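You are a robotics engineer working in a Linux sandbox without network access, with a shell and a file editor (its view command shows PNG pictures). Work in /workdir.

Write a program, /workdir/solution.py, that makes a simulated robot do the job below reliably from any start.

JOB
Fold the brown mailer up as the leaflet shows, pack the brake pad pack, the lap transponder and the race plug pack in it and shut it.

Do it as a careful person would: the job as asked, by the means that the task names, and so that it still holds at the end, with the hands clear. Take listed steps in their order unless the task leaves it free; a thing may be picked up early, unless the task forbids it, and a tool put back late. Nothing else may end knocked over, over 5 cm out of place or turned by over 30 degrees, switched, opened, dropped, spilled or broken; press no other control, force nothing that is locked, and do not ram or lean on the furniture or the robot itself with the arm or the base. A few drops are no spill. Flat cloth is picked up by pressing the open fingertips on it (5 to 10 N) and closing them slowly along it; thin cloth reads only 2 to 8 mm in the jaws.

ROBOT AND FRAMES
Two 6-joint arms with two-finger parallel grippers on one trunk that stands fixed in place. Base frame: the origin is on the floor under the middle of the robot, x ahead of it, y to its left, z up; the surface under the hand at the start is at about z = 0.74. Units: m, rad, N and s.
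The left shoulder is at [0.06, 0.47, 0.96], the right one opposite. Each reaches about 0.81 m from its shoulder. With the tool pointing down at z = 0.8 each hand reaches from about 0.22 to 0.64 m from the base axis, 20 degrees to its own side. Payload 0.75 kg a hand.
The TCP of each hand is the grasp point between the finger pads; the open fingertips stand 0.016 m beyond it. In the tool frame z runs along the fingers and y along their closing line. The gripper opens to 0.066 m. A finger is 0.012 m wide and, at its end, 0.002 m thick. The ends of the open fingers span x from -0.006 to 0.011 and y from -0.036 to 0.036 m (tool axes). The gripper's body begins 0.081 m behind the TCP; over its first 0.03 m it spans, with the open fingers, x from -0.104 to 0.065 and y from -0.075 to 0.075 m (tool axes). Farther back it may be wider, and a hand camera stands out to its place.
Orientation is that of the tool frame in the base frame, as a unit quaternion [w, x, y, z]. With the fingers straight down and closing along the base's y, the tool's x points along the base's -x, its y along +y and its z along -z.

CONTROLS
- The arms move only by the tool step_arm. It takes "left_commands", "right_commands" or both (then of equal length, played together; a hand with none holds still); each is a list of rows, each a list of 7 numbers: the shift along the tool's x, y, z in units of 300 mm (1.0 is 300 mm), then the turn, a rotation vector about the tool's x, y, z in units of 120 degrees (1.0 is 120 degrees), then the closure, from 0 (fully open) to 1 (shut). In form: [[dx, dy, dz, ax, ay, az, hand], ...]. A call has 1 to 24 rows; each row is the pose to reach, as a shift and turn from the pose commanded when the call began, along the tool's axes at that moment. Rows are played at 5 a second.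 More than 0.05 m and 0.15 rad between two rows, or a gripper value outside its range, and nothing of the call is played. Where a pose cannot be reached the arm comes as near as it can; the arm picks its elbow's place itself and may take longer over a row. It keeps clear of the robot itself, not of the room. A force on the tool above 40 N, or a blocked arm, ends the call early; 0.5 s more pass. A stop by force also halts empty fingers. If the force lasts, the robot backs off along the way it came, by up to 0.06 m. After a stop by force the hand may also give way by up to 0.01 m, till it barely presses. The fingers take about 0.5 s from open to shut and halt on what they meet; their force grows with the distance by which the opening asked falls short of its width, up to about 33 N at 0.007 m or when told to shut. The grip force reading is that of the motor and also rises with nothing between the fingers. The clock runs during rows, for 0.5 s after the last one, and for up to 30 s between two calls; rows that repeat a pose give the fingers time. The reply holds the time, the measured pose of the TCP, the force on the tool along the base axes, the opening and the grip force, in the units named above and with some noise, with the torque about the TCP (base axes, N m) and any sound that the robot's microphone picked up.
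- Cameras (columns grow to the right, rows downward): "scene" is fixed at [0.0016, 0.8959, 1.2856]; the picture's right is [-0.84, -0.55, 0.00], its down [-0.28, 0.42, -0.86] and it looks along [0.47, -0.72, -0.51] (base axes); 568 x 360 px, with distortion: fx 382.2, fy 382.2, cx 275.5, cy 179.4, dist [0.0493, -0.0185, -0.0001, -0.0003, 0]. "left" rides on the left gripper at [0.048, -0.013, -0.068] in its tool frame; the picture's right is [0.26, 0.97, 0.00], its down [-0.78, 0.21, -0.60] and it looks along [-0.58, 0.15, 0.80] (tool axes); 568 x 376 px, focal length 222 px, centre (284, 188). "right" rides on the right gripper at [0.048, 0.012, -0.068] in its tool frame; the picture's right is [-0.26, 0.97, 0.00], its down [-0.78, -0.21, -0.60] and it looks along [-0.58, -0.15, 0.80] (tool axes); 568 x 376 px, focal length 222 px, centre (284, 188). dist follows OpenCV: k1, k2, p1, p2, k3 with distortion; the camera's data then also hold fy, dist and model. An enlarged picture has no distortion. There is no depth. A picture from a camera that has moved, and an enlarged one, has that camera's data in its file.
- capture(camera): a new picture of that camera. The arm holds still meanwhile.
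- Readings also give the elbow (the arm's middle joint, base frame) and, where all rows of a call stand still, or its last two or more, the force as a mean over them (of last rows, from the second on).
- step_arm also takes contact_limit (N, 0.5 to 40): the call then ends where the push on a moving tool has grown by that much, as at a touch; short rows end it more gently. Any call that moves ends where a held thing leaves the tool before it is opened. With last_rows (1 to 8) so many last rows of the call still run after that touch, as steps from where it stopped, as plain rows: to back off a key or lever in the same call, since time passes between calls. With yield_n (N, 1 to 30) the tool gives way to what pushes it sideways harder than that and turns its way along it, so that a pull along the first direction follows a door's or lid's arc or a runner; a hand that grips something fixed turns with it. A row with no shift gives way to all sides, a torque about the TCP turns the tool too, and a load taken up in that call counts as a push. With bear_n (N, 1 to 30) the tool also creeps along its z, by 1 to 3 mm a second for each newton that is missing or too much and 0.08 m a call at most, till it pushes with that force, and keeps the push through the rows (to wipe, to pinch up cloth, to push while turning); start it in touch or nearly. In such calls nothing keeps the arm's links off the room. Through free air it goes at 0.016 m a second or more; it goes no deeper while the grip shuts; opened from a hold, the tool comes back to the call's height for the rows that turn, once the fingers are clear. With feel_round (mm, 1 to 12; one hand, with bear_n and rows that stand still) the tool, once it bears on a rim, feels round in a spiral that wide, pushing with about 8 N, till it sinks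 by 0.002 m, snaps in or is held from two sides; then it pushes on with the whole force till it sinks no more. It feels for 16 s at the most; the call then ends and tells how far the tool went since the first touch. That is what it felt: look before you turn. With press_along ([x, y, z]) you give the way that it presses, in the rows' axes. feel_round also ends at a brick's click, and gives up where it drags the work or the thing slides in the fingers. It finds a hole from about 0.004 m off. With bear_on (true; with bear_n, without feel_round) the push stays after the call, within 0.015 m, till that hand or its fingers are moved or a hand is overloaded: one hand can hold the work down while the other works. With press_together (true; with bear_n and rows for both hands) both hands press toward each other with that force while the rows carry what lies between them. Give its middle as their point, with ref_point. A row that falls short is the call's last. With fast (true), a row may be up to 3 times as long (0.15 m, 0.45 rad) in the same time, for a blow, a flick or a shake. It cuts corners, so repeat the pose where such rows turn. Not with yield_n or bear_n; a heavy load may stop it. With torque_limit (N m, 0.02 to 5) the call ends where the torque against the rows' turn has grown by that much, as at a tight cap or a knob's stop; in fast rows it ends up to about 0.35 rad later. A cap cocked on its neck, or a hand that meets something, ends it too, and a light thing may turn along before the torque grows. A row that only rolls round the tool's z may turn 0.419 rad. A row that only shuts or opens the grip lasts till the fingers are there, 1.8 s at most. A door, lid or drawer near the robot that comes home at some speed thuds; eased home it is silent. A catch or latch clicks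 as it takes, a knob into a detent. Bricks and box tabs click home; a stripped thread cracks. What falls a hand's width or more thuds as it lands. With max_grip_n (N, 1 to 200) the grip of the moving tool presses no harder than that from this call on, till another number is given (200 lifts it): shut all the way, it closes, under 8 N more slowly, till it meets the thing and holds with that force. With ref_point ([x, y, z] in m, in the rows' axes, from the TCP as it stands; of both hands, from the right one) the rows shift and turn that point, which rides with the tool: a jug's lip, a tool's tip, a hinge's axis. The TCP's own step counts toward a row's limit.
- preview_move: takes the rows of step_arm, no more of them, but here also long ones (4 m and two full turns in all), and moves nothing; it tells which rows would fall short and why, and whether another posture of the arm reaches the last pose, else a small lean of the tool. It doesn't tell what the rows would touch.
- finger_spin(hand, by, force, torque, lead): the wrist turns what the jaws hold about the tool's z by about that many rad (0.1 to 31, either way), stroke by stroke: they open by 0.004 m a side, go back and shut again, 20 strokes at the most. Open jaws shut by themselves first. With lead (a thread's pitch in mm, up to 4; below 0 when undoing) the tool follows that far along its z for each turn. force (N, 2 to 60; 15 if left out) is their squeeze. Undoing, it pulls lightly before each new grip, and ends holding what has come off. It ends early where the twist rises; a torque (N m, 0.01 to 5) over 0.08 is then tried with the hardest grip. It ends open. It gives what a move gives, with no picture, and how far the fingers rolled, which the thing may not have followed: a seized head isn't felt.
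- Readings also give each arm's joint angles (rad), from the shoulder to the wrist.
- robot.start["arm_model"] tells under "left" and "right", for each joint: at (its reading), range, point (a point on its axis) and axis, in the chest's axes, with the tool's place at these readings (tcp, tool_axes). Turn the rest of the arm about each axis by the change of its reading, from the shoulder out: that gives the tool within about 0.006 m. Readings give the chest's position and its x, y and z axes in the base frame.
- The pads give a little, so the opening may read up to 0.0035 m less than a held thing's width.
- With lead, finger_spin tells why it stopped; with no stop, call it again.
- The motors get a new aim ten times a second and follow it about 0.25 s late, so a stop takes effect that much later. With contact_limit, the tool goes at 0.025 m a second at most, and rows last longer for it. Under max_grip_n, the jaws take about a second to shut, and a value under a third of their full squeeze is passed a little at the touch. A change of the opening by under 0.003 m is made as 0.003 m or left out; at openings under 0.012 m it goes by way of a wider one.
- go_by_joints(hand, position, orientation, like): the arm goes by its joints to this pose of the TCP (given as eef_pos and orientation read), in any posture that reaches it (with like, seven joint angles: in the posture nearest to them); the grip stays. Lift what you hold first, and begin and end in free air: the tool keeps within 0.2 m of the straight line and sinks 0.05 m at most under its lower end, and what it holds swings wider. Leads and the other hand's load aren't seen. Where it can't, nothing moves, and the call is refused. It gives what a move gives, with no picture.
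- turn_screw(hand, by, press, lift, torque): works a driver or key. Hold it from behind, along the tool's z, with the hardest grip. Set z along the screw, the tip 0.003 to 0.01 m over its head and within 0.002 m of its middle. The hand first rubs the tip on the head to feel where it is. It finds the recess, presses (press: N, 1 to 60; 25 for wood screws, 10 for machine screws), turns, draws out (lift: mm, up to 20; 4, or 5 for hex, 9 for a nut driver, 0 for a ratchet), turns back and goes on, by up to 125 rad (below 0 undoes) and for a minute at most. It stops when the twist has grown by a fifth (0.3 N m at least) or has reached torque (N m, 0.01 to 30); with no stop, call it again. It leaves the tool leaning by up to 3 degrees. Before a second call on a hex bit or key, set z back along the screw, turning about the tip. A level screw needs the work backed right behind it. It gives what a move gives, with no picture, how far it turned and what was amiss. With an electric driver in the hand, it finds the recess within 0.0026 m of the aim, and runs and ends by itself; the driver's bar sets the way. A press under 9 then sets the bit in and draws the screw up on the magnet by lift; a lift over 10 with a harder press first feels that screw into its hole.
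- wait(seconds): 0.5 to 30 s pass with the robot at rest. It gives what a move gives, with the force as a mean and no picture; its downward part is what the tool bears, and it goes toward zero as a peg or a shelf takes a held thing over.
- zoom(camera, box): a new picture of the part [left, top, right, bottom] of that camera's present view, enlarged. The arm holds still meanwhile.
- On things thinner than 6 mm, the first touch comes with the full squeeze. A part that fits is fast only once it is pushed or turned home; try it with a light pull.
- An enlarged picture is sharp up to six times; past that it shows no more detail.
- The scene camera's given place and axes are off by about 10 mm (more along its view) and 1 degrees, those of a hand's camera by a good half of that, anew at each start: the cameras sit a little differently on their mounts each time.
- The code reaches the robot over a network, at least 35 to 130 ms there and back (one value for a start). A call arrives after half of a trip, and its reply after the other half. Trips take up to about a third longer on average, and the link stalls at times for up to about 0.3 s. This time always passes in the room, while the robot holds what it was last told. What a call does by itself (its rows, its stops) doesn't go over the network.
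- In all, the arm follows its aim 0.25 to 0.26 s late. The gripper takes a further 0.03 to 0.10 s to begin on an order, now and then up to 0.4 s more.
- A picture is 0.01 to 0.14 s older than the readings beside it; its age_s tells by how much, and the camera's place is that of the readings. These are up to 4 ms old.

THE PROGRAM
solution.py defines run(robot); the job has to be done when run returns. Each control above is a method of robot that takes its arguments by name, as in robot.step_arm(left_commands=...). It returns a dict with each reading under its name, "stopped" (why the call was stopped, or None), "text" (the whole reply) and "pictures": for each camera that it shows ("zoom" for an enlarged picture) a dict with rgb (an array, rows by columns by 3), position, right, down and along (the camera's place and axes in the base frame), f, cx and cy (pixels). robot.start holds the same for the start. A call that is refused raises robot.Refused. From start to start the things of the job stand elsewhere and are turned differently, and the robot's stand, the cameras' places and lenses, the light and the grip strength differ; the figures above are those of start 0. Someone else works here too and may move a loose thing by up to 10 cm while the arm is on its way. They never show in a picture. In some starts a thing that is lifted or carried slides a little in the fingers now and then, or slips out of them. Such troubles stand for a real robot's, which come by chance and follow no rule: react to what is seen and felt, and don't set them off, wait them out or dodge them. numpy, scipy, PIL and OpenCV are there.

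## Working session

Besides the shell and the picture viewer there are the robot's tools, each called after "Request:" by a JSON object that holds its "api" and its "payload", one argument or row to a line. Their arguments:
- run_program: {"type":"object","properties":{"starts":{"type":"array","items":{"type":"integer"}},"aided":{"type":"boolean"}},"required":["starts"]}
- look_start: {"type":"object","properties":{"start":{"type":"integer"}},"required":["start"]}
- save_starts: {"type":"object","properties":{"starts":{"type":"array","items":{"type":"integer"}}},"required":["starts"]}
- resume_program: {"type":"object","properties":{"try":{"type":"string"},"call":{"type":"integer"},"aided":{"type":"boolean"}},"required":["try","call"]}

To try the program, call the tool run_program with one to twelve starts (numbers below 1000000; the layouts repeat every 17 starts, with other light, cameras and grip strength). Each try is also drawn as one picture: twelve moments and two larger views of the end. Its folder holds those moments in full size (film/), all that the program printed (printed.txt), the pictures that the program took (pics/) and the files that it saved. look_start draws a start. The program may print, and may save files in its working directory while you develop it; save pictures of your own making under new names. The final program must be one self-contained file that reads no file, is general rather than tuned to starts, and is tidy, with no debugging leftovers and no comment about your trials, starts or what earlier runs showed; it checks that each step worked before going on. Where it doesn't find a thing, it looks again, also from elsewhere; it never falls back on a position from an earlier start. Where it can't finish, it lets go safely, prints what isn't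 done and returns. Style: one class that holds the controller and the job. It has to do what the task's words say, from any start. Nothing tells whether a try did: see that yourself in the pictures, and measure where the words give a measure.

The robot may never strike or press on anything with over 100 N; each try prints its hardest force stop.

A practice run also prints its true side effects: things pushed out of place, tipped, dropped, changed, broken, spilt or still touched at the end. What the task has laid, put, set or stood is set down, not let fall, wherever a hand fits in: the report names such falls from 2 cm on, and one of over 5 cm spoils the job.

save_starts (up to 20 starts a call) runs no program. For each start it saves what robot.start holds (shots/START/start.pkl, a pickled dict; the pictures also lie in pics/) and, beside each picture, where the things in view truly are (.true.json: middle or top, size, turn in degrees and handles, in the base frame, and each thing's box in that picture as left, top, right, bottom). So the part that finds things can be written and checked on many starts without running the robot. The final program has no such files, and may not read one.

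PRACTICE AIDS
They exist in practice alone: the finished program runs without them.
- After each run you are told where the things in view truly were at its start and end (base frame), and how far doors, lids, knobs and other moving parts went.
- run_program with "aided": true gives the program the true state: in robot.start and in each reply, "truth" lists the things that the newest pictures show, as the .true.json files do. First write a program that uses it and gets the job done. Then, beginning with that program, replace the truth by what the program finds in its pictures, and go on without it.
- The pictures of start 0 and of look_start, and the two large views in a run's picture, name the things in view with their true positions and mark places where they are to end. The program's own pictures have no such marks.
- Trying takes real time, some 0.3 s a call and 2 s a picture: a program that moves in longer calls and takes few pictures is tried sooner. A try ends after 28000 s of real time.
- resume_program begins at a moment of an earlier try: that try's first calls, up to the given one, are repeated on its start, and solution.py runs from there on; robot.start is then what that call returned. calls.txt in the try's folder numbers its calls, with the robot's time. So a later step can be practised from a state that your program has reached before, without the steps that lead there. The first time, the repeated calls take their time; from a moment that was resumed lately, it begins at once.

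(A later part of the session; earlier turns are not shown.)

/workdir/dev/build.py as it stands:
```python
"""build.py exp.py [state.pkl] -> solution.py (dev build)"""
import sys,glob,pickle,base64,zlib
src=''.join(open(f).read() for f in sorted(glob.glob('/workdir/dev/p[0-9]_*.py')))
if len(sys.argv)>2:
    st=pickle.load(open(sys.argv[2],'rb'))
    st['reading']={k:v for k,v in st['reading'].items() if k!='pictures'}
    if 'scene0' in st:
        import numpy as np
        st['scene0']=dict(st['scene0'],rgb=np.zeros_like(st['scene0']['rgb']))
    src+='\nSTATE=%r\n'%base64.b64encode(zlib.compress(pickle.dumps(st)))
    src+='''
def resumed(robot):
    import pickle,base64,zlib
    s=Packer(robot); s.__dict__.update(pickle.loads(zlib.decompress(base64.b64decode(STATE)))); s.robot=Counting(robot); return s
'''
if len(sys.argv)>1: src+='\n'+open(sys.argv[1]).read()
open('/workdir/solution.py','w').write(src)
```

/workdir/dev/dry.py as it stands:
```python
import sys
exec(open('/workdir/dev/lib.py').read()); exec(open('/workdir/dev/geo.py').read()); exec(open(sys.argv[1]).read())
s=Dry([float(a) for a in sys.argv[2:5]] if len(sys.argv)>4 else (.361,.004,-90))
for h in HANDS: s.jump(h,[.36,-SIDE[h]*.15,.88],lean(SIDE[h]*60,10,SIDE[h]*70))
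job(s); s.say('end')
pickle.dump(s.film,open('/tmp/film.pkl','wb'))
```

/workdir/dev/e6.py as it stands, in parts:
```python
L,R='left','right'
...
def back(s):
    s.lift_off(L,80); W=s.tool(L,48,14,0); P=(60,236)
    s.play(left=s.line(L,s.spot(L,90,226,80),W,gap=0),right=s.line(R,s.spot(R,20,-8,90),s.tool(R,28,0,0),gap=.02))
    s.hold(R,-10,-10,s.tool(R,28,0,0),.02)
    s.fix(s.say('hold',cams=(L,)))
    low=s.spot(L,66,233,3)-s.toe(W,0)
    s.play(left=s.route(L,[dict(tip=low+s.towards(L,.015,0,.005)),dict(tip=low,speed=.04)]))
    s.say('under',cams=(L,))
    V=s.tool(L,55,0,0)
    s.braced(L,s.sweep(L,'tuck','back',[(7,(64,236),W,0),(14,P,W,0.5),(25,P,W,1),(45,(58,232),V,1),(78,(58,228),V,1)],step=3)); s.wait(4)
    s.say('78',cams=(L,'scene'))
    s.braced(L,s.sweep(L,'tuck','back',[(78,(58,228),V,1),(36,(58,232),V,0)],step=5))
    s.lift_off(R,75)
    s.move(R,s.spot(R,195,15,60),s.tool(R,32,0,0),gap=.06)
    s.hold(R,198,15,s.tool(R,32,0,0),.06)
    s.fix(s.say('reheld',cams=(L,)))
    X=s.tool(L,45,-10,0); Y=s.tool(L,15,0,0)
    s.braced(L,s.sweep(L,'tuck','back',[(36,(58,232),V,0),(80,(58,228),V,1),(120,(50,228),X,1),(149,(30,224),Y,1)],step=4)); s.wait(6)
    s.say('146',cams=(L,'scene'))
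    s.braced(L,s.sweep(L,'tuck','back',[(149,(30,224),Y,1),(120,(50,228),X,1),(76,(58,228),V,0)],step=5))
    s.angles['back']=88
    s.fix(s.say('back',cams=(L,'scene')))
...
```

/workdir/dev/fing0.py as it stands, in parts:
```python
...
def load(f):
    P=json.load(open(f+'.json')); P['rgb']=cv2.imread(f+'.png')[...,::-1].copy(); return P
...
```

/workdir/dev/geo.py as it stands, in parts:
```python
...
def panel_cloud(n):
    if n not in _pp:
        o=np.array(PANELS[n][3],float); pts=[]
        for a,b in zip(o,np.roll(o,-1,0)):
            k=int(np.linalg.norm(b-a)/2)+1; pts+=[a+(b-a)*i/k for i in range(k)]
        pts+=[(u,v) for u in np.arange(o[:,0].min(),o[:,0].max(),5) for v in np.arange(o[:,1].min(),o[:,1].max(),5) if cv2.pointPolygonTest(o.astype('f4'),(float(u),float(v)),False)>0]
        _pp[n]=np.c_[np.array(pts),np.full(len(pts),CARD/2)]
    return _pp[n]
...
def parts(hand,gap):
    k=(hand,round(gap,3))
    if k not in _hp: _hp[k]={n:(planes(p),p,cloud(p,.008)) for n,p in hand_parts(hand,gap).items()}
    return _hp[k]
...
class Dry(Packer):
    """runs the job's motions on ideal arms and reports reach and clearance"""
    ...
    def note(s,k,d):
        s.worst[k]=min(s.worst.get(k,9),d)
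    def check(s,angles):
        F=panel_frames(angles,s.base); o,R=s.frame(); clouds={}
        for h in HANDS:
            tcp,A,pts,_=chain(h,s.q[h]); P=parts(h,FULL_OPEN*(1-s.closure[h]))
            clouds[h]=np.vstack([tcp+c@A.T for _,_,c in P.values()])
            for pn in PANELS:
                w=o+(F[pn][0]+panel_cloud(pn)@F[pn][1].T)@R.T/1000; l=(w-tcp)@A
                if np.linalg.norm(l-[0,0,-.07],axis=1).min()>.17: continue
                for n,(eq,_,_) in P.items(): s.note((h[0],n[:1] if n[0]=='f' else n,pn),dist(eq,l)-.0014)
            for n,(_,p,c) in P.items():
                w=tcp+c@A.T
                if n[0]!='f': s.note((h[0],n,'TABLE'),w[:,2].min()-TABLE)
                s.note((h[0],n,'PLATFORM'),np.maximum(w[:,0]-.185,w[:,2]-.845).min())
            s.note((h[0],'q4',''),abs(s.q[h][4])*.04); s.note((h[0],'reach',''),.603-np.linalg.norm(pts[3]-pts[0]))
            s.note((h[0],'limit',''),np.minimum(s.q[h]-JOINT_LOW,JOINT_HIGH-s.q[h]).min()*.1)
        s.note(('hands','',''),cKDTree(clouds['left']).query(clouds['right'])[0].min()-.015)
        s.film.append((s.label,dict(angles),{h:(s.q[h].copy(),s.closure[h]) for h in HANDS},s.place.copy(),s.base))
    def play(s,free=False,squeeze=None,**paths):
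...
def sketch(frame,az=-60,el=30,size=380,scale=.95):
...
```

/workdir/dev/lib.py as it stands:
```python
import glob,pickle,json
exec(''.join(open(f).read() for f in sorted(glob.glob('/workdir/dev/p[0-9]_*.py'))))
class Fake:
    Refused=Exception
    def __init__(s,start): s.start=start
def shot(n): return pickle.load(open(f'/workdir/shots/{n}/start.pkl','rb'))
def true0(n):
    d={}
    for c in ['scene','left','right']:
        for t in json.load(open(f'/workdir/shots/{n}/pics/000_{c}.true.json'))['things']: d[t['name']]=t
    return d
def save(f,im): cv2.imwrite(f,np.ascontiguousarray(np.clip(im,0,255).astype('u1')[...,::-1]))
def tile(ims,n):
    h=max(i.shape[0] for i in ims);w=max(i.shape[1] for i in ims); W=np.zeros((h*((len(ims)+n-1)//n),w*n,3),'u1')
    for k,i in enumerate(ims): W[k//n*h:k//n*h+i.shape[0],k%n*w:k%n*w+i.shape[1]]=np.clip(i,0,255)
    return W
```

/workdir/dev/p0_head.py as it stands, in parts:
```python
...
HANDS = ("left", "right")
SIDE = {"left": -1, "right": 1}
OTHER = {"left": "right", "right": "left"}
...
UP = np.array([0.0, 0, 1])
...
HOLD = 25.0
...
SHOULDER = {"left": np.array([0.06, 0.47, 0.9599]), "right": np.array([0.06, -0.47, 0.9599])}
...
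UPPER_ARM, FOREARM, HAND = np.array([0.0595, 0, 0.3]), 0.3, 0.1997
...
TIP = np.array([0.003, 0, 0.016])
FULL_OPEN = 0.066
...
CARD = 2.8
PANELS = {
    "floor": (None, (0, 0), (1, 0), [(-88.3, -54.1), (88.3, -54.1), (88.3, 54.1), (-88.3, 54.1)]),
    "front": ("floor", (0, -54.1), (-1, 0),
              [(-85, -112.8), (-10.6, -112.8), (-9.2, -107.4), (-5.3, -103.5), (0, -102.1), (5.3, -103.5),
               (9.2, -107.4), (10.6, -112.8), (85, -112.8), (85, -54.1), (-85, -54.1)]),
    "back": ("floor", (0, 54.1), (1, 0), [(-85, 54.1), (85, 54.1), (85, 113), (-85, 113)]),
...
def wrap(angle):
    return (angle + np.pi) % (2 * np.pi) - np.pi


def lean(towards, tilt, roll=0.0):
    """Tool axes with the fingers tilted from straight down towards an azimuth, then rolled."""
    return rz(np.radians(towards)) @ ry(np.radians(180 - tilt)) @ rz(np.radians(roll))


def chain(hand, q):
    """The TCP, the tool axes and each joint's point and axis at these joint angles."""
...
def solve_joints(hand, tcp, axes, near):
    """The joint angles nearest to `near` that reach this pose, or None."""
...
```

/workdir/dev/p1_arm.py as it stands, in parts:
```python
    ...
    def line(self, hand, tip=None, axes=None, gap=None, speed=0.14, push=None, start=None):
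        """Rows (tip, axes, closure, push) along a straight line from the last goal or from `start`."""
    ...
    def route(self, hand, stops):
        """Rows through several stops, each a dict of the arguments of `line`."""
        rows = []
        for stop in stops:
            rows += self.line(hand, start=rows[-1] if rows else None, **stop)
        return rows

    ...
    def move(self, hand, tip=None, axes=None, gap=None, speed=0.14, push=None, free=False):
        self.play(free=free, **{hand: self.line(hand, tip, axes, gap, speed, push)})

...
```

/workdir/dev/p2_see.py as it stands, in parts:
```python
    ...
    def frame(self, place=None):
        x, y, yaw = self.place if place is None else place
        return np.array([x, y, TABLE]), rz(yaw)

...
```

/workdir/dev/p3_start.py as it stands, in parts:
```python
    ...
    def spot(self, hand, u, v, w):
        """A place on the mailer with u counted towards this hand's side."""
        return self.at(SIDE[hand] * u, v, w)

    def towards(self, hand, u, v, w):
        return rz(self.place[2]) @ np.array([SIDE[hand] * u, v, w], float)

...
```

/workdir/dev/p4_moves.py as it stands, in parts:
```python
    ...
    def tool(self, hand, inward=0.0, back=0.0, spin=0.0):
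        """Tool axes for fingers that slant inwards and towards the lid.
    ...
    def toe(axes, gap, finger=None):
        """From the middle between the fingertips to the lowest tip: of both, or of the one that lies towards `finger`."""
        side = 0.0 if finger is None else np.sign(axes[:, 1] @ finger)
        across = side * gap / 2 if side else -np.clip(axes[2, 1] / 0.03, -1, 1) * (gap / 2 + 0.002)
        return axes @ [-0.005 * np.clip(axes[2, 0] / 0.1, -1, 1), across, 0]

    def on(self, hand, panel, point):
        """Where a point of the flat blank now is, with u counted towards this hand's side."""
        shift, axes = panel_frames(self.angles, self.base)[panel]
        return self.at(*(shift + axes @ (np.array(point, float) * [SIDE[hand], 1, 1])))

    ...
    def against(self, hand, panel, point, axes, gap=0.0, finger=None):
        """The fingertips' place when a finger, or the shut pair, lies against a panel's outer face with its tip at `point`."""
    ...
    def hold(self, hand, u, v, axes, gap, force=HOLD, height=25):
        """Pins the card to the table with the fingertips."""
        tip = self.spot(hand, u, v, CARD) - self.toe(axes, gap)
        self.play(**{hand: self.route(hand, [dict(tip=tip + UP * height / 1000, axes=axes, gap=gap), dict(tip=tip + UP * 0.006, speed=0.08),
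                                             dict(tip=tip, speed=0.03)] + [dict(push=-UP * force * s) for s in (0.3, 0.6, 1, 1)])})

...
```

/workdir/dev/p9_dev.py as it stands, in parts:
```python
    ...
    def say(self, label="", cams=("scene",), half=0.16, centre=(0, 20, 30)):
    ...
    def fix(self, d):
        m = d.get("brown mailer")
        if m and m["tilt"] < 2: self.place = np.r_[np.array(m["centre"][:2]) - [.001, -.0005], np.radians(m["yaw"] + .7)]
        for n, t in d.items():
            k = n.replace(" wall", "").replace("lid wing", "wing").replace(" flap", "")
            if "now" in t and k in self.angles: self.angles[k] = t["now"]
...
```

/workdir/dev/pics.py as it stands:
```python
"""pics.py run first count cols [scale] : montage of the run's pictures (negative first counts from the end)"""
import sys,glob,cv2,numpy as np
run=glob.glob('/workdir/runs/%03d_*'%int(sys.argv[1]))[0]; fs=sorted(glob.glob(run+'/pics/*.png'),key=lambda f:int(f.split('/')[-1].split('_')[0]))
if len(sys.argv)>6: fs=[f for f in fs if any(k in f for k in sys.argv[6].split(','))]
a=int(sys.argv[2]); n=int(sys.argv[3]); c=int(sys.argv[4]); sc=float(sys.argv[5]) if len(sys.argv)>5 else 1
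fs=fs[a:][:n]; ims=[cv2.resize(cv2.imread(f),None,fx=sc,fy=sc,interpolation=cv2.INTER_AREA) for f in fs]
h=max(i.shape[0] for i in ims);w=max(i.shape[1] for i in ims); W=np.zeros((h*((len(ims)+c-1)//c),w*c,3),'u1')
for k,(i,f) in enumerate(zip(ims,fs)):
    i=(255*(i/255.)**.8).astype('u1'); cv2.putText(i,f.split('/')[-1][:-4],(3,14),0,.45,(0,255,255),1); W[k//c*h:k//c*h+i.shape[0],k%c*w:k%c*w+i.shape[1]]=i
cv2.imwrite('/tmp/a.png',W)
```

```bash
cd /workdir && sed -i 's/W=s.tool(L,48,14,0); P=(60,236)/W=s.tool(L,48,27,15); P=(60,234)/; s/V=s.tool(L,55,0,0)/V=s.tool(L,58,8,0)/; s/(45,(58,232),V,1),(78/(45,(58,232),V,1),(78/' dev/e6.py && python3 dev/dry.py dev/e6.py .39 0 -90 | tail -7
```

```text
hold           t= 59 r f front 3; hands 3
under          t= 61 l f lid -7; l f left wing -7; l f tuck -2; l cam TABLE 2; r f front 3; l limit 4
78             t= 70 l f lid -6; l f left wing -6; l f tuck -3; l cam TABLE -1; l limit 2; r f front 3; r rail lid 4; r rail right wing 10
reheld         t= 79 l f tuck -1; r f right inner 1; r f front 3; l limit 8; r rail lid 9
146            t= 91 l f tuck -1; r f right inner 1
back           t= 95 l f tuck -1; r f right inner 1
end            t= 95 
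```

```bash
cd /workdir && python3 - <<'E'
s=open('dev/e6.py').read()
s=s.replace("W=s.tool(L,48,27,15)","W=s.tool(L,46,12,0)")
s=s.replace("s.line(L,s.spot(L,90,226,80),W,gap=0)","s.line(L,s.spot(L,90,205,80),W,gap=0)")
s=s.replace("""    s.hold(R,-10,-10,s.tool(R,28,0,0),.02)
    s.fix(s.say('hold',cams=(L,)))
""","""    s.hold(R,0,-10,s.tool(R,28,0,0),.02,force=8)
    d=s.towards(R,0,-.03,0); s.move(R,s.goal[R][0]+d,speed=.03,push=-8*UP+d*100); s.place[:2]+=d[:2]
    s.play(right=s.route(R,[dict(push=-UP*HOLD*k) for k in (.5,.8,1,1)]))
    s.fix(s.say('hold',cams=(L,)))
""")
s=s.replace("V=s.tool(L,58,8,0)","V=s.tool(L,55,0,0)")
open('dev/e6.py','w').write(s)
E
python3 dev/dry.py dev/e6.py .39 0 -90 | tail -7
```

```text
hold           t= 62 r f front -12; r cam front -10; r cam right front ear -9; hands 3
under          t= 63 l f tuck -3; l f lid -3; r f front 3; l f left wing 3; l limit 6
78             t= 73 l f lid -3; l f tuck -1; l limit 3; r f front 3; r rail lid 4; l cam TABLE 6; r rail right wing 7
reheld         t= 82 l f tuck -1; r f right inner 1; r f front 3; r rail lid 9; r rail right wing 12
146            t= 94 l f tuck -1; r f right inner 1
back           t= 98 l f tuck -1; r f right inner 1
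end            t= 98 
```

```bash
cd /workdir && python3 - <<'E'
s=open('dev/e6.py').read()
s=s.replace("P=(60,234)","P=(60,238)").replace("s.spot(L,66,233,3)","s.spot(L,66,238,3)").replace("(7,(64,236),W,0)","(7,(64,238),W,0)")
s=s.replace("(45,(58,232),V,1),(78,(58,228),V,1)","(45,(58,234),V,1),(72,(58,232),V,1)").replace("[(78,(58,228),V,1),(36,(58,232),V,0)]","[(72,(58,232),V,1),(33,(58,234),V,0)]").replace("[(36,(58,232),V,0),(80,(58,228),V,1),(120,(50,228),X,1)","[(33,(58,234),V,0),(80,(58,232),V,1),(120,(50,230),X,1)").replace("(120,(50,228),X,1),(76,(58,228),V,0)","(120,(50,230),X,1),(76,(58,232),V,0)")
open('dev/e6.py','w').write(s)
E
python3 dev/dry.py dev/e6.py .39 0 -90 | tail -7; python3 dev/build.py dev/e6.py runs/015_start5/moved.pkl
```

```text
hold           t= 62 r f front -12; r cam front -10; r cam right front ear -9; hands 3
under          t= 63 l f tuck -3; l f lid 1; r f front 3; l limit 4
78             t= 72 l f tuck -1; l f lid 0; l limit 2; r f front 3; l cam TABLE 7; r rail lid 10
reheld         t= 81 l f tuck -1; r f right inner 1; r f front 3; l limit 10
146            t= 94 l f tuck -1; r f right inner 1
back           t= 97 l f tuck -1; r f right inner 1
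end            t= 97 
```

Request:
{"api": "resume_program", "payload": {
  "try": "015_start5",
  "call": 30,
  "aided": true
}}

```text
start 5: the program crashed; ended at 101 s after 45 calls; force stops 0; side effects: post box is still touched; picture: runs/032_start5/film.png
truly, at the start (base frame, m): brown mailer middle [0.361, 0.004, 0.741], turned -90.0 degrees; brake pad pack middle [0.498, 0.306, 0.748], turned 74.0 degrees; brown mailer inside top [0.365, 0.004, 0.743], turned -90.0 degrees; lap transponder middle [0.56, -0.348, 0.749], turned 84.0 degrees; race plug pack middle [0.412, -0.36, 0.751], turned 53.0 degrees; brown mailer left outer wall middle [0.362, 0.122, 0.741], turned to -0.0 degrees (shut 90.0, open 0.0); brown mailer left front ear middle [0.28, 0.113, 0.741], turned to -0.0 degrees (shut 90.0, open 0.0); brown mailer front wall middle [0.278, 0.005, 0.741], turned to 0.0 degrees (shut 90.0, open 0.0); brown mailer left wall top middle [0.363, 0.155, 0.741], turned to 0.0 degrees (shut 90.0, open 0.0); brown mailer left back ear middle [0.444, 0.112, 0.741], turned to 0.0 degrees (shut 90.0, open 0.0); brown mailer back wall middle [0.445, 0.003, 0.741], turned to -0.0 degrees (shut 90.0, open 0.0); brown mailer left inner wall middle [0.363, 0.187, 0.741], turned to 0.0 degrees (shut 90.0, open 0.0); brown mailer right outer wall middle [0.361, -0.114, 0.741], turned to -0.0 degrees (shut 90.0, open 0.0); brown mailer right front ear middle [0.279, -0.104, 0.741], turned to -0.0 degrees (shut 90.0, open 0.0); brown mailer left lid wing middle [0.528, 0.101, 0.741], turned to 0.0 degrees (shut 90.0, open 0.0); brown mailer lid middle [0.527, 0.003, 0.741], turned to -0.0 degrees (shut 90.0, open 0.0)
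truly, at the end (base frame, m): brown mailer middle [0.381, 0.003, 0.741], turned -90.0 degrees; brake pad pack middle [0.498, 0.306, 0.748], turned 74.0 degrees; brown mailer inside top [0.385, 0.003, 0.743], turned -90.0 degrees; lap transponder middle [0.56, -0.348, 0.749], turned 84.0 degrees; race plug pack middle [0.412, -0.36, 0.751], turned 53.0 degrees; brown mailer front wall middle [0.297, 0.002, 0.742], turned to 0.1 degrees (shut 90.0, open 0.0); brown mailer left front ear middle [0.298, 0.111, 0.742], turned to 0.4 degrees (shut 90.0, open 0.0); brown mailer left lid wing middle [0.546, 0.103, 0.743], turned to 0.0 degrees (shut 90.0, open 0.0); brown mailer right front ear middle [0.299, -0.106, 0.742], turned to 0.3 degrees (shut 90.0, open 0.0); brown mailer left outer wall middle [0.38, 0.121, 0.742], turned to 0.0 degrees (shut 90.0, open 0.0); brown mailer back wall middle [0.464, 0.003, 0.742], turned to 0.7 degrees (shut 90.0, open 0.0); brown mailer right outer wall middle [0.381, -0.115, 0.742], turned to 0.0 degrees (shut 90.0, open 0.0); brown mailer tuck flap middle [0.624, 0.005, 0.744], turned to -0.0 degrees (shut 90.0, open 0.0); brown mailer lid middle [0.546, 0.004, 0.743], turned to -0.1 degrees (shut 90.0, open 0.0); brown mailer left wall top middle [0.38, 0.154, 0.742], turned to -0.0 degrees (shut 90.0, open 0.0); brown mailer right wall top middle [0.382, -0.148, 0.742], turned to -0.0 degrees (shut 90.0, open 0.0)
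truly, parts that move: brown mailer left outer wall turns from 90 (shut) to 0 (open) degrees: -0 at the start, -0 to 2.9 on the way, 0 at the end; brown mailer left front ear turns from 90 (shut) to 0 (open) degrees: -0 at the start, -0.1 to 0.4 on the way, 0.4 at the end; brown mailer front wall turns from 90 (shut) to 0 (open) degrees: 0 at the start, 0 to 6 on the way, 0.1 at the end; brown mailer left wall top turns from 90 (shut) to 0 (open) degrees: 0 at the start, 0 to 0 on the way, -0 at the end; brown mailer left back ear turns from 90 (shut) to 0 (open) degrees: 0 at the start, 0 to 0 on the way, 0 at the end; brown mailer back wall turns from 90 (shut) to 0 (open) degrees: -0 at the start, -0 to 16.5 on the way, 0.7 at the end; brown mailer left inner wall turns from 90 (shut) to 0 (open) degrees: 0 at the start, 0 to 0 on the way, -0 at the end; brown mailer right outer wall turns from 90 (shut) to 0 (open) degrees: -0 at the start, -0 to 2.8 on the way, 0 at the end
 26.7 -27.8  70.1]/[ 2.7 13.4 12.1] g66.0 F[ 8. -4.  2.] stops so far
[seg t=77] BW=0.8 | M [1. 1. 1.] -0.7 t0 | l [-42.3  44.    5.3]/[ 1.1  3.8 -0.4] r [38.   3.9 71.1]/[ 2.  13.7 12.2]
    l [-42.3  44.    5.3]/[ 1.1  3.8 -0.4] g19.7 F[-1.  1. 16.] r [38.   3.9 71.1]/[ 2.  13.7 12.2] g66.0 F[ 9. -6.  2.] stops so far
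[seg t=78] BW=0.8 | M [1. 1. 1.] -0.7 t0 | l [-42.3  44.    5.3]/[ 1.1  3.8 -0.4] r [43.9 17.4 58.7]/[ 2.5 13.2  9.1]
    l [-42.3  44.    5.3]/[ 1.1  3.8 -0.4] g19.7 F[-2. -0. 16.] r [43.9 17.4 58.7]/[ 2.5 13.2  9.1] g66.0 F[-11.   8.  -4.] stops so far
[seg t=80] BW=0.8 | M [1. 1. 1.] -0.7 t0 | l [-42.4  43.9   5.3]/[ 1.1  3.8 -0.4] r [47.3 22.4 47.6]/[1.8 9.5 7.5]
    l [-42.4  43.9   5.3]/[ 1.1  3.8 -0.4] g19.7 F[-4. -2. 17.] r [47.3 22.4 47.6]/[1.8 9.5 7.5] g66.0 F[ 1. -2.  3.] stops so far
[seg t=81] BW=0.8 | M [1. 1. 1.] -0.7 t0 | l [-42.3  43.9   5.3]/[ 1.1  3.8 -0.4] r [48.7 25.5 40.3]/[0.7 8.  7.5]
    l [-42.3  43.9   5.3]/[ 1.1  3.8 -0.4] g19.7 F[ 2.  5. 15.] r [48.7 25.5 40.3]/[0.7 8.  7.5] g66.0 F[-1.  1.  4.] stops so far
[147 t=88] BW=0.8 | M [1. 1. 1.] -0.7 t0 | l [-42.2  44.    5.3]/[ 1.2  3.8 -0.3] r [48.  24.7 40. ]/[-0.   7.3  7.2]
[front t=90] BW=0.8 | M [1. 1. 1.] -0.7 t0 | l [-42.4  43.9   5.3]/[ 1.1  3.8 -0.4] r [ 19.5 -35.1  69.9]/[-4.6  2.3 10.6]
DUMP front t 91.5 calls 39
[hold t=101] BW=0.7 | M [ 0. 22.  1.] -0.7 t0 | l [-88.8 240.6  95.7]/[ 1.2  5.6 15.7] r [ -8.7 -15.9   4.7]/[-4.3 -5.9 -0.4]
Traceback (most recent call last):
  File "solution.py", line 857, in run
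    s=resumed(robot); job(s)
                      ~~~^^^
  File "solution.py", line 855, in job
    front(s); s.dump('front'); back(s); s.dump('back')
                               ~~~~^^^
  File "solution.py", line 838, in back
    s.play(left=s.route(L,[dict(tip=low+s.towards(L,.015,0,.005)),dict(tip=low,speed=.04)]))
    ~~~~~~^^^^^^^^^^^^^^^^^^^^^^^^^^^^^^^^^^^^^^^^^^^^^^^^^^^^^^^^^^^^^^^^^^^^^^^^^^^^^^^^^^
  File "solution.py", line 280, in play
    plans = {h: self.commands(h, rows) for h, rows in paths.items()}
                ~~~~~~~~~~~~~^^^^^^^^^
  File "solution.py", line 263, in commands
    raise Stuck("the %s arm cannot reach %s" % (hand, np.round(tip, 3)))
<run_path>.Stuck: the left arm cannot reach [0.618 0.069 0.747]
```

```bash
cd /workdir && head -8 runs/032_start5/printed.txt | cut -c1-260; echo; head -8 runs/031_start5/printed.txt | cut -c1-260;  echo; head -6 runs/028_start5/printed.txt | cut -c1-260; python3 dev/pics.py 32 -11 4 2
```

```text
   edge l [ 6.6 85.2  3.9]/[ 2.2  0.2 -1.2] g39.4 F[-8.  0. 25.] r [ -1.1 -70.9   8.7]/[-1.1  0.9  0.1] g66.0 F[ 12. -17.   2.]
TROUBLE time: 51.4 | right hand out of reach, approached as far as the arm can: row 13 (row 13: the arm would meet the other arm; short by 0.005 m and 0.0 rad)
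[raised t=51] BW=16.5 FW=6.0 LOW=2.9 ROW=2.8 | M [ 2. -1. 17.] -0.7 t17 | l [ 6.8 85.3  3.8]/[ 2.4  0.3 -1.3] r [ -1.4 -62.9  58. ]/[ -0.4 -18.2 -39. ]
TROUBLE time: 52.2 | left hand out of reach, approached as far as the arm can: row 1 (row 1: the arm would meet the other arm; short by 0.013 m and 0.017 rad) | right hand out of reach, approached as far as the arm can: row 1 (row 1: the arm would meet the oth
[floor up t=53] BW=0.8 | M [ 2. -3.  2.] -0.7 t1 | l [ 6.7 85.6  4.6]/[ 2.3  0.6 -0.5] r [ -6.8 -78.   47.1]/[-5.7  2.6  9. ]
[held t=59] BW=0.8 | M [ 2. -3.  1.] -0.7 t0 | l [-21.9  19.    5.7]/[ 2.2  3.  -0.2] r [ 16.7 -71.8  28.2]/[-7.3  4.8 12.7]
[70 t=67] BW=0.8 | M [ 2. -3.  1.] -0.7 t0 | l [-22.1  18.7   5.6]/[ 1.9  2.7 -0.3] r [ 22.8 -28.7  72.1]/[-1.2 12.5 14.1]
[reheld t=72] BW=0.8 | M [ 2. -3.  1.] -0.7 t0 | l [-40.8  39.9   5.3]/[ 1.1  3.9 -0.3] r [ 17.4 -67.5  39.9]/[-6.6  3.7 12.2]

   edge l [ 7.1 85.5  4. ]/[ 2.7  0.5 -1.1] g40.1 F[-2.  5. 20.] r [ -0.9 -71.    8.9]/[-0.9  0.8  0.3] g66.0 F[ 12. -16.   2.]
[raised t=52] BW=31.4 FW=6.0 LOW=3.3 ROW=3.2 | M [ 2.  5. 30.] 0.3 t32 | l [ 7.1 85.9  4.1]/[ 2.7  0.9 -1.1] r [ -1.1 -45.7  94. ]/[-0.2 -0.9 -3. ]
[floor up t=55] BW=9.9 FW=1.3 LOW=2.1 ROW=2.1 | M [ 2. -2. 11.] 0.3 t10 | l [ 6.9 85.8  4. ]/[ 2.5  0.8 -1.1] r [ -1.7 -80.6  36.9]/[-0.8  0.1 -1.2]
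[held t=62] BW=9.7 FW=10.9 LOW=0.8 ROW=0.7 | M [ 2. -3.  1.] 0.3 t0 | l [-20.8  19.3   5.6]/[ 3.3  3.3 -0.3] r [ 23.  -76.9  15.1]/[-1.  -0.3 -0.3]
[70 t=69] BW=9.7 FW=64.5 LOW=0.8 ROW=0.7 | M [ 2. -3.  1.] 0.3 t0 | l [-21.   19.3   5.5]/[ 3.1  3.3 -0.3] r [ 21.6 -45.7  56.1]/[-2.4 -4.5 -1.9]
[reheld t=74] BW=9.5 FW=34.1 LOW=0.7 | M [ 1. -4.  1.] -0.7 t0 | l [-42.1  39.4   5.2]/[-0.2  3.4 -0.5] r [ 22.7 -71.1  28.3]/[-1.3  0.2  0.7]
[147 t=87] BW=9.5 FW=134.1 | M [3. 4. 1.] 1.3 t0 | l [-42.   45.9   5.2]/[ 0.4  4.7 -0.5] r [43.1 11.5 36.4]/[-4.9 -3.7  0.2]
[front t=90] BW=9.5 FW=78.3 | M [3. 4. 1.] 1.3 t0 | l [-42.   45.9   5.1]/[ 0.4  4.7 -0.5] r [ 23.8 -38.   58.3]/[-0.2 -0.6 -1. ]

   edge l [ 7.4 85.8  4.2]/[ 3.   0.8 -1. ] g39.4 F[ 7. 13. 19.] r [ -0.7 -71.    8.1]/[-0.7  0.8 -0.4] g66.0 F[  2. -11.   2.]
[raised t=50] BW=30.2 FW=6.0 LOW=3.0 ROW=2.9 | M [ 2.  5. 29.] 0.3 t30 | l [ 7.5 86.1  4.1]/[ 3.   1.1 -1. ] r [ -0.9 -46.6  92.5]/[-0.2 -1.7 -4.5]
[floor up t=53] BW=9.1 FW=1.2 LOW=2.0 ROW=2.0 | M [ 2. -2. 10.] 0.3 t9 | l [ 7.4 86.   4.1]/[ 2.9  1.  -1. ] r [ -1.  -80.7  35.6]/[-0.3  0.  -2.4]
[under t=55] BW=9.1 FW=1.2 LOW=2.0 ROW=2.0 | M [ 2. -2. 10.] 0.3 t9 | l [ 7.4 85.9  4.1]/[ 3.   0.9 -1. ] r [ 21.7 -76.7  16.6]/[-2.3 -0.1  1.2]
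[held t=60] BW=9.1 FW=10.8 LOW=0.7 ROW=0.7 | M [ 2. -3.  1.] 0.3 t0 | l [-20.8  19.9   5.5]/[ 3.2  3.9 -0.4] r [ 22.3 -77.   15. ]/[-1.7 -0.4 -0.5]
[to 30 t=61] BW=9.0 FW=27.6 | M [ 2. -3.  2.] 0.3 t0 | l [-21.1  19.5   5.4]/[ 3.   3.5 -0.4] r [ 22.3 -71.5  31. ]/[-1.7 -2.2 -2.3]
```

View /tmp/a.png

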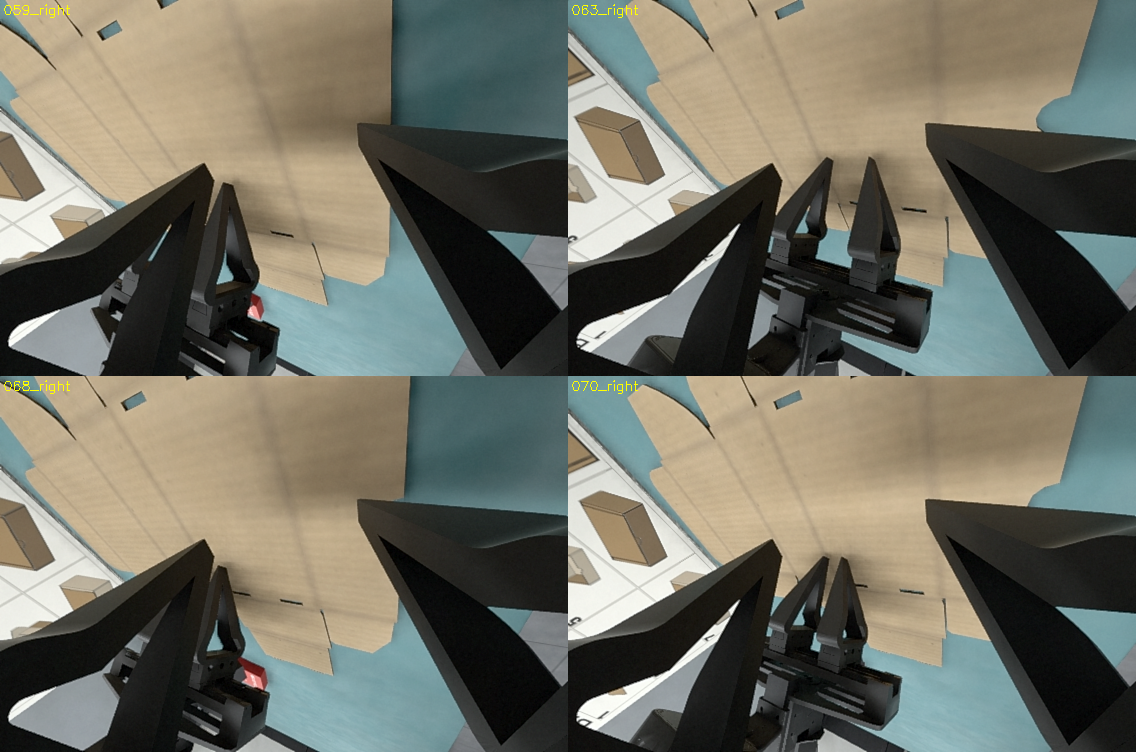

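```bash
cd /workdir && python3 - <<'E'
s=open('dev/geo.py').read()
s=s.replace("""            clouds[h]=np.vstack([tcp+c@A.T for _,_,c in P.values()])
""","""            clouds[h]=np.vstack([tcp+c@A.T for _,_,c in P.values()]); names[h]=sum([[n]*len(c) for n,(_,_,c) in P.items()],[])
            fore[h]=np.linspace(pts[2],pts[3],40)
""").replace("o,R=s.frame(); clouds={}","o,R=s.frame(); clouds={}; names={}; fore={}")
s=s.replace("""        s.note(('hands','',''),cKDTree(clouds['left']).query(clouds['right'])[0].min()-.015)
""","""        d,i=cKDTree(clouds['left']).query(clouds['right']); j=d.argmin()
        s.note(('hands','L'+names['left'][i[j]],'R'+names['right'][j]),d[j]-.015)
        for h in HANDS:
            s.note(('hands',h[0]+'fore',''),cKDTree(fore[h]).query(clouds[OTHER[h]])[0].min()-.05)
            for pn in PANELS:
                w=o+(F[pn][0]+panel_cloud(pn)@F[pn][1].T)@R.T/1000
                s.note((h[0],'fore',pn),cKDTree(fore[h]).query(w[::3])[0].min()-.035)
""")
open('dev/geo.py','w').write(s)
E
sed -i 's/(.012 if k\[1\]!=.f. else/(float(__import__("os").environ.get("M",.012)) if k[1]!="f" else/' dev/geo.py; M=.03 python3 dev/dry.py dev/e6.py .39 0 -90 | head -3; cat runs/032_start5/calls.txt | sed -n 34,40p | cut -c1-200
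```

```text
raised         t= 15 hands Lrail Rhouse -1; r f front -1; l f back 0; hands Lrail Rf- 6; l limit 16; hands Lrail Rrail 17; r rail PLATFORM 20; l rail floor 24; l cam left outer 24
floor up       t= 18 r f front -1; l f back 0; hands Lrail Rf- 8; l limit 16; r rail PLATFORM 22; l cam left outer 25; l rail floor 27; l cam floor 28
held           t= 23 r f front -2; l f back 0; r rail PLATFORM 0; l limit 16; hands Lrail Rhouse 20; l cam left outer 21; r f+c PLATFORM 21; l q4 22; hands Lf- Rf- 29
34 42.9 s step_arm
35 43.9 s step_arm
36 44.9 s step_arm
37 46.7 s step_arm
38 48.2 s step_arm
39 51.4 s step_arm
40 51.5 s capture
```

```bash
cd /workdir && python3 dev/dry.py dev/e6.py .39 0 -90 >/dev/null; cat > /tmp/r.py <<'E'
exec(open('/workdir/dev/lib.py').read()); exec(open('/workdir/dev/geo.py').read())
film=pickle.load(open('/tmp/film.pkl','rb'))
for k,(lab,ang,hs,pl,b) in enumerate(film):
    if lab!='start': break
    C={};N={}
    for h,(q,c) in hs.items():
        tcp,A,pts,_=chain(h,q); P=parts(h,FULL_OPEN*(1-c)); C[h]=np.vstack([tcp+c@A.T for _,_,c in P.values()]); N[h]=sum([[n]*len(c) for n,(_,_,c) in P.items()],[])
    d,i=cKDTree(C['left']).query(C['right']); j=d.argmin()
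    if k<8 or k>33: print(k,round(ang['back']),round(d[j]*1000),N['left'][i[j]],N['right'][j],hs['left'][0].round(2) if k==40 else '')
save('/tmp/a.png',tile([sketch(film[52],az,el) for az,el in ((0,10),(-90,10),(-90,89))],3))
E
python3 /tmp/r.py; grep -n "" runs/032_start5/calls.txt | sed -n 30,34p
```

```text
0 0 160 rail rail 
1 0 146 rail rail 
2 0 129 rail rail 
3 0 114 rail rail 
4 0 103 rail rail 
5 0 96 rail rail 
6 0 74 rail house 
7 0 51 rail house 
34 0 38 rail rail 
35 0 35 rail rail 
36 0 32 rail rail 
37 0 32 rail rail 
38 0 32 rail rail 
39 0 32 rail rail 
40 0 32 rail rail [-0.74  1.03  0.98 -0.48  0.85  1.1 ]
41 0 32 rail rail 
42 0 32 rail rail 
43 1 32 rail rail 
44 1 32 rail rail 
45 2 32 rail rail 
46 4 32 rail rail 
47 5 33 rail rail 
48 7 34 rail rail 
49 10 34 rail f- 
50 12 33 rail f- 
51 15 32 rail f- 
52 17 30 rail f- 
53 20 28 rail f- 
54 22 27 rail f- 
55 24 27 rail f- 
56 27 26 rail f- 
57 29 24 rail f- 
58 32 22 rail f- 
59 34 21 rail f- 
30:30 36.2 s capture
31:31 38.0 s step_arm
32:32 40.6 s step_arm
33:33 42.0 s step_arm
34:34 42.9 s step_arm
```

View /tmp/a.png

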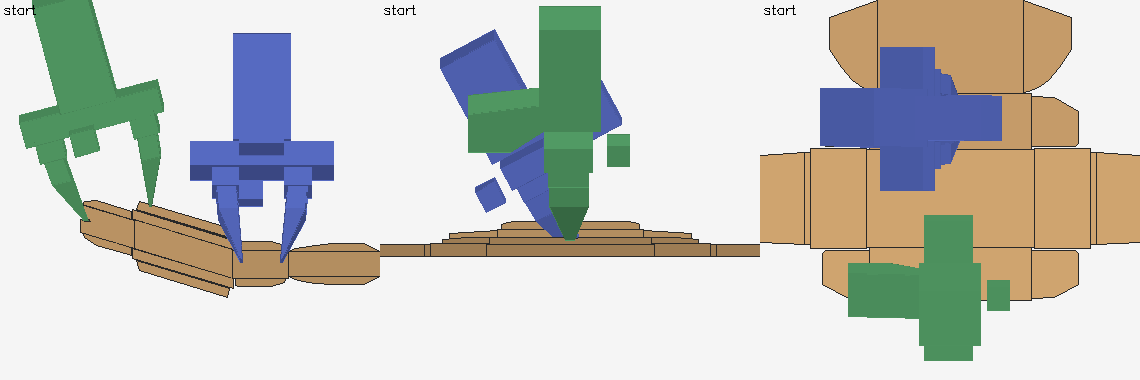

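```bash
cd /workdir && nproc && free -g | head -2
cat > dev/opt.py <<'E'
"""pose optimiser: opt(fn, {name:(start,lo,hi)}) ; fn(s,P) returns (frames, extra penalty); frame=(angles, {hand:(tip,axes,gap)}, allowed set)"""
import os; os.environ['OMP_NUM_THREADS']='1'; os.environ['OPENBLAS_NUM_THREADS']='1'
exec(open('/workdir/dev/lib.py').read()); exec(open('/workdir/dev/geo.py').read())
from types import SimpleNamespace as NS
import multiprocessing as mp
L,R='left','right'
NEAR={L:np.array([-.8,.6,1.5,-.1,.9,1.]),R:np.array([.8,.6,1.5,.1,.9,-1.])}
def need(k):
    if k[0]=='hands': return .02
    if k[1] in('q4',): return .014
    if k[1] in('limit',): return .006
    if k[1] in('reach',): return .012
    if k[1]=='f': return .006
    return .014
def measure(s,frames):
    s.worst={}; s.film=[]; out={}
    for fr in frames:
        ang,poses,ok=fr[:3]; s.worst={}; s.base=fr[3] if len(fr)>3 else 'floor'
        for h in HANDS:
            tip,A,gap=poses.get(h) or (np.array([.3,-SIDE[h]*.4,1.]),lean(SIDE[h]*60,10),0)
            q=solve_joints(h,tip-A@TIP,A,NEAR[h])
            if q is None:
                w=tip-A@TIP-A[:,2]*HAND-SHOULDER[h]; s.note((h[0],'reach',''),.603-np.linalg.norm(w)-.005); q=NEAR[h]*[0,0,1,1,1,1]
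            if q[4]<0: q=wrap(q+[0,0,0,np.pi,-2*q[4],np.pi])
            s.q[h]=q; s.closure[h]=1-gap/FULL_OPEN
        s.check(dict(s.zero,**ang))
        for k,d in s.worst.items():
            if k[1]=='f' and (k[0],k[2]) in ok: d+=.0075
            out[k]=min(out.get(k,9),d-need(k))
    return out
def _f(x):
    P=NS(**dict(zip(_names,x))); _s.angles=dict(_s.zero); _s.base='floor'
    frames,extra=_fn(_s,P); m=measure(_s,frames)
    return sum((min(d,0)*1000)**2 for d in m.values())+extra
def opt(fn,bounds,place=(.39,0,-90),gens=14,pop=32,show=True):
    global _s,_fn,_names
    _s=Dry(place); _s.zero=dict(_s.angles); _fn=fn; _names=list(bounds); x,lo,hi=np.array(list(bounds.values()),float).T
    rng=np.random.default_rng(0); sd=(hi-lo)/4; best=(_f(x),x); C=np.diag(sd**2+1e-12)
    if gens:
      with mp.Pool(os.cpu_count()) as pool:
        for g in range(gens):
            X=np.clip(rng.multivariate_normal(x,C,pop),lo,hi); X[0]=best[1]; f=np.array(pool.map(_f,X)); o=f.argsort()[:pop//4]
            if f[o[0]]<=best[0]: best=(f[o[0]],X[o[0]])
            D=X[o]-x; C=.6*C+.4*D.T@D/len(o); x=X[o].mean(0)
    x=best[1].round(0); P=NS(**dict(zip(_names,x))); _s.angles=dict(_s.zero); frames,extra=fn(_s,P); m=measure(_s,frames)
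    print(fn.__name__,'cost %.0f extra %.0f'%(best[0],extra),' '.join('%s=%.0f'%kv for kv in zip(_names,x)))
    print('    short:','; '.join('%s %.0f'%(' '.join(k),d*1000) for k,d in sorted(m.items(),key=lambda x:x[1])[:7] if d<.001))
    return _s.film
def held(s,h,u,v,A,gap): return (s.spot(h,u,v,CARD)-s.toe(A,gap),A,gap)
E
cat > /tmp/o1.py <<'E'
exec(open('/workdir/dev/opt.py').read())
def raise_(s,P):
    fr=[]; s.base='back'; A=s.tool(R,P.ri,15,0); f=s.towards(R,0,-1,0)
    for a in (0,17,34):
        s.angles['back']=a
        fr.append((dict(s.angles),{L:held(s,L,P.u,P.v,s.tool(L,P.li,0,0),.03),R:(s.on(R,'front',(0,-103.7,0))-s.toe(A,.066,f),A,.066)},{('l','back'),('l','lid'),('r','front')},'back'))
    return fr,(P.ri/4)**2+(P.u/3)**2
def stage1(s,P):
    fr=[]; f=s.towards(R,0,-1,0)
    for a,t in ((9,0),(40,.5),(72,1)):
        s.angles['front']=a; A=s.tool(R,P.ri*t,25+(P.rb-25)*t,0)
        fr.append((dict(s.angles),{L:held(s,L,P.u,P.v,s.tool(L,P.li,0,0),.03),R:(s.against(R,'front',(P.U,-102),A,.066,f),A,.066)},{('l','floor'),('r','front')}))
    return fr,((P.u+P.U)/15)**2+((P.v-10)/3)**2
def stage2(s,P):
    fr=[]
    for a,t in ((36,0),(90,.5),(125,.8),(153,1)):
        s.angles['front']=a; A=s.tool(R,P.ri0+(P.ri-P.ri0)*t,P.rb0+(P.rb-P.rb0)*t,P.rs*t)
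        fr.append((dict(s.angles),{L:held(s,L,P.u,P.v,s.tool(L,P.li,0,0),P.g/1000),R:(s.against(R,'front',(P.U,-99),A),A,0)},{('l','floor'),('r','front')}))
    return fr,((P.u+P.U)/10)**2+((P.v-34)/3)**2+((P.g-30)/4)**2+((25-P.rb0)/4)**2
opt(raise_,dict(u=(0,-5,25),v=(92,85,96),li=(35,25,42),ri=(0,0,15)),gens=6)
opt(stage1,dict(u=(28,0,70),v=(16,5,25),li=(38,25,42),ri=(10,0,35),rb=(20,5,25),U=(24,18,60)),gens=8)
opt(stage2,dict(u=(20,0,70),v=(38,28,42),li=(38,25,42),g=(24,14,34),ri0=(20,0,40),ri=(35,0,50),rb0=(12,0,25),rb=(15,-10,40),rs=(0,-40,60),U=(20,18,60)))
E
time python3 /tmp/o1.py
```

```text
2
               total        used        free      shared  buff/cache   available
Mem:               3           0           3           0           0           3
raise_ cost 0 extra 0 u=0 v=92 li=35 ri=0
    short: hands Lrail Rf- 0; r f front 1
stage1 cost 42 extra 19 u=34 v=18 li=42 ri=20 rb=19 U=18
    short: r rail PLATFORM -4; l rail left front ear -2; hands Lhouse Rf- -1; hands Lrail Rhouse -0; hands Lhouse Rrail 1; r f front 1
stage2 cost 184 extra 63 u=26 v=36 li=37 g=22 ri0=0 ri=23 rb0=0 rb=38 rs=-30 U=18
    short: r rail PLATFORM -9; r f front -3; l f front -3; l f back -3; r q4  -1; l rail left front ear -0; l cam left front ear -0
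real	0m37.846s
user	1m11.920s
sys	0m0.173s
```

```bash
cd /workdir && cat > /tmp/o1.py <<'E'
exec(open('/workdir/dev/opt.py').read())
def open2(s,P):
    fr=[]; f=s.towards(R,0,-1,0)
    for a,t in ((36,0),(70,.1),(100,.5),(125,.8),(153,1)):
        s.angles['front']=a; A=s.tool(R,P.ri0+(P.ri-P.ri0)*t,P.rb0+(P.rb-P.rb0)*t,P.rs*t); g=.066+(P.rg/1000-.066)*t
        fr.append((dict(s.angles),{L:held(s,L,P.u,P.v,s.tool(L,P.li,0,0),P.g/1000),R:(s.against(R,'front',(P.U,-100),A,g,f),A,g)},{('l','floor'),('l','back'),('r','front')}))
    return fr,((P.u+P.U)/10)**2+((P.v-34)/3)**2+((P.g-30)/4)**2+((25-P.rb0)/4)**2
def shut2(s,P):
    fr=[]
    for a,t in ((36,0),(70,.3),(100,.6),(125,.8),(153,1)):
        s.angles['front']=a; A=s.tool(R,P.ri0+(P.ri-P.ri0)*t,P.rb0+(P.rb-P.rb0)*t,P.rs0+(P.rs-P.rs0)*t)
        fr.append((dict(s.angles),{L:held(s,L,P.u,P.v,s.tool(L,P.li,0,0),P.g/1000),R:(s.against(R,'front',(P.U,-99),A),A,0)},{('l','floor'),('l','back'),('r','front')}))
    return fr,((P.u+P.U)/10)**2+((P.v-34)/3)**2+((P.g-30)/4)**2
opt(open2,dict(u=(30,0,70),v=(38,28,42),li=(38,25,42),g=(24,14,34),ri0=(10,0,40),ri=(30,0,55),rb0=(20,5,25),rb=(5,-10,40),rs=(0,-40,60),U=(20,18,60),rg=(40,15,66)),gens=18)
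opt(shut2,dict(u=(20,0,70),v=(38,28,42),li=(38,25,42),g=(24,14,34),ri0=(20,0,40),ri=(40,20,55),rb0=(5,0,25),rb=(5,-10,20),rs0=(0,-40,90),rs=(0,-40,90),U=(20,18,60)),gens=18)
E
time python3 /tmp/o1.py
```

```text
open2 cost 43 extra 43 u=37 v=40 li=31 g=25 ri0=16 ri=16 rb0=23 rb=38 rs=23 U=24 rg=15
    short: hands Lhouse Rf- -0; l rail left front ear -0; l f front 0
shut2 cost 52 extra 52 u=50 v=40 li=39 g=24 ri0=11 ri=48 rb0=3 rb=5 rs0=88 rs=60 U=18
    short: l rail left front ear -0; l f left front ear -0; l f front 0; r f front 0; r rail right front ear 1
real	1m11.166s
user	2m16.206s
sys	0m0.251s
```

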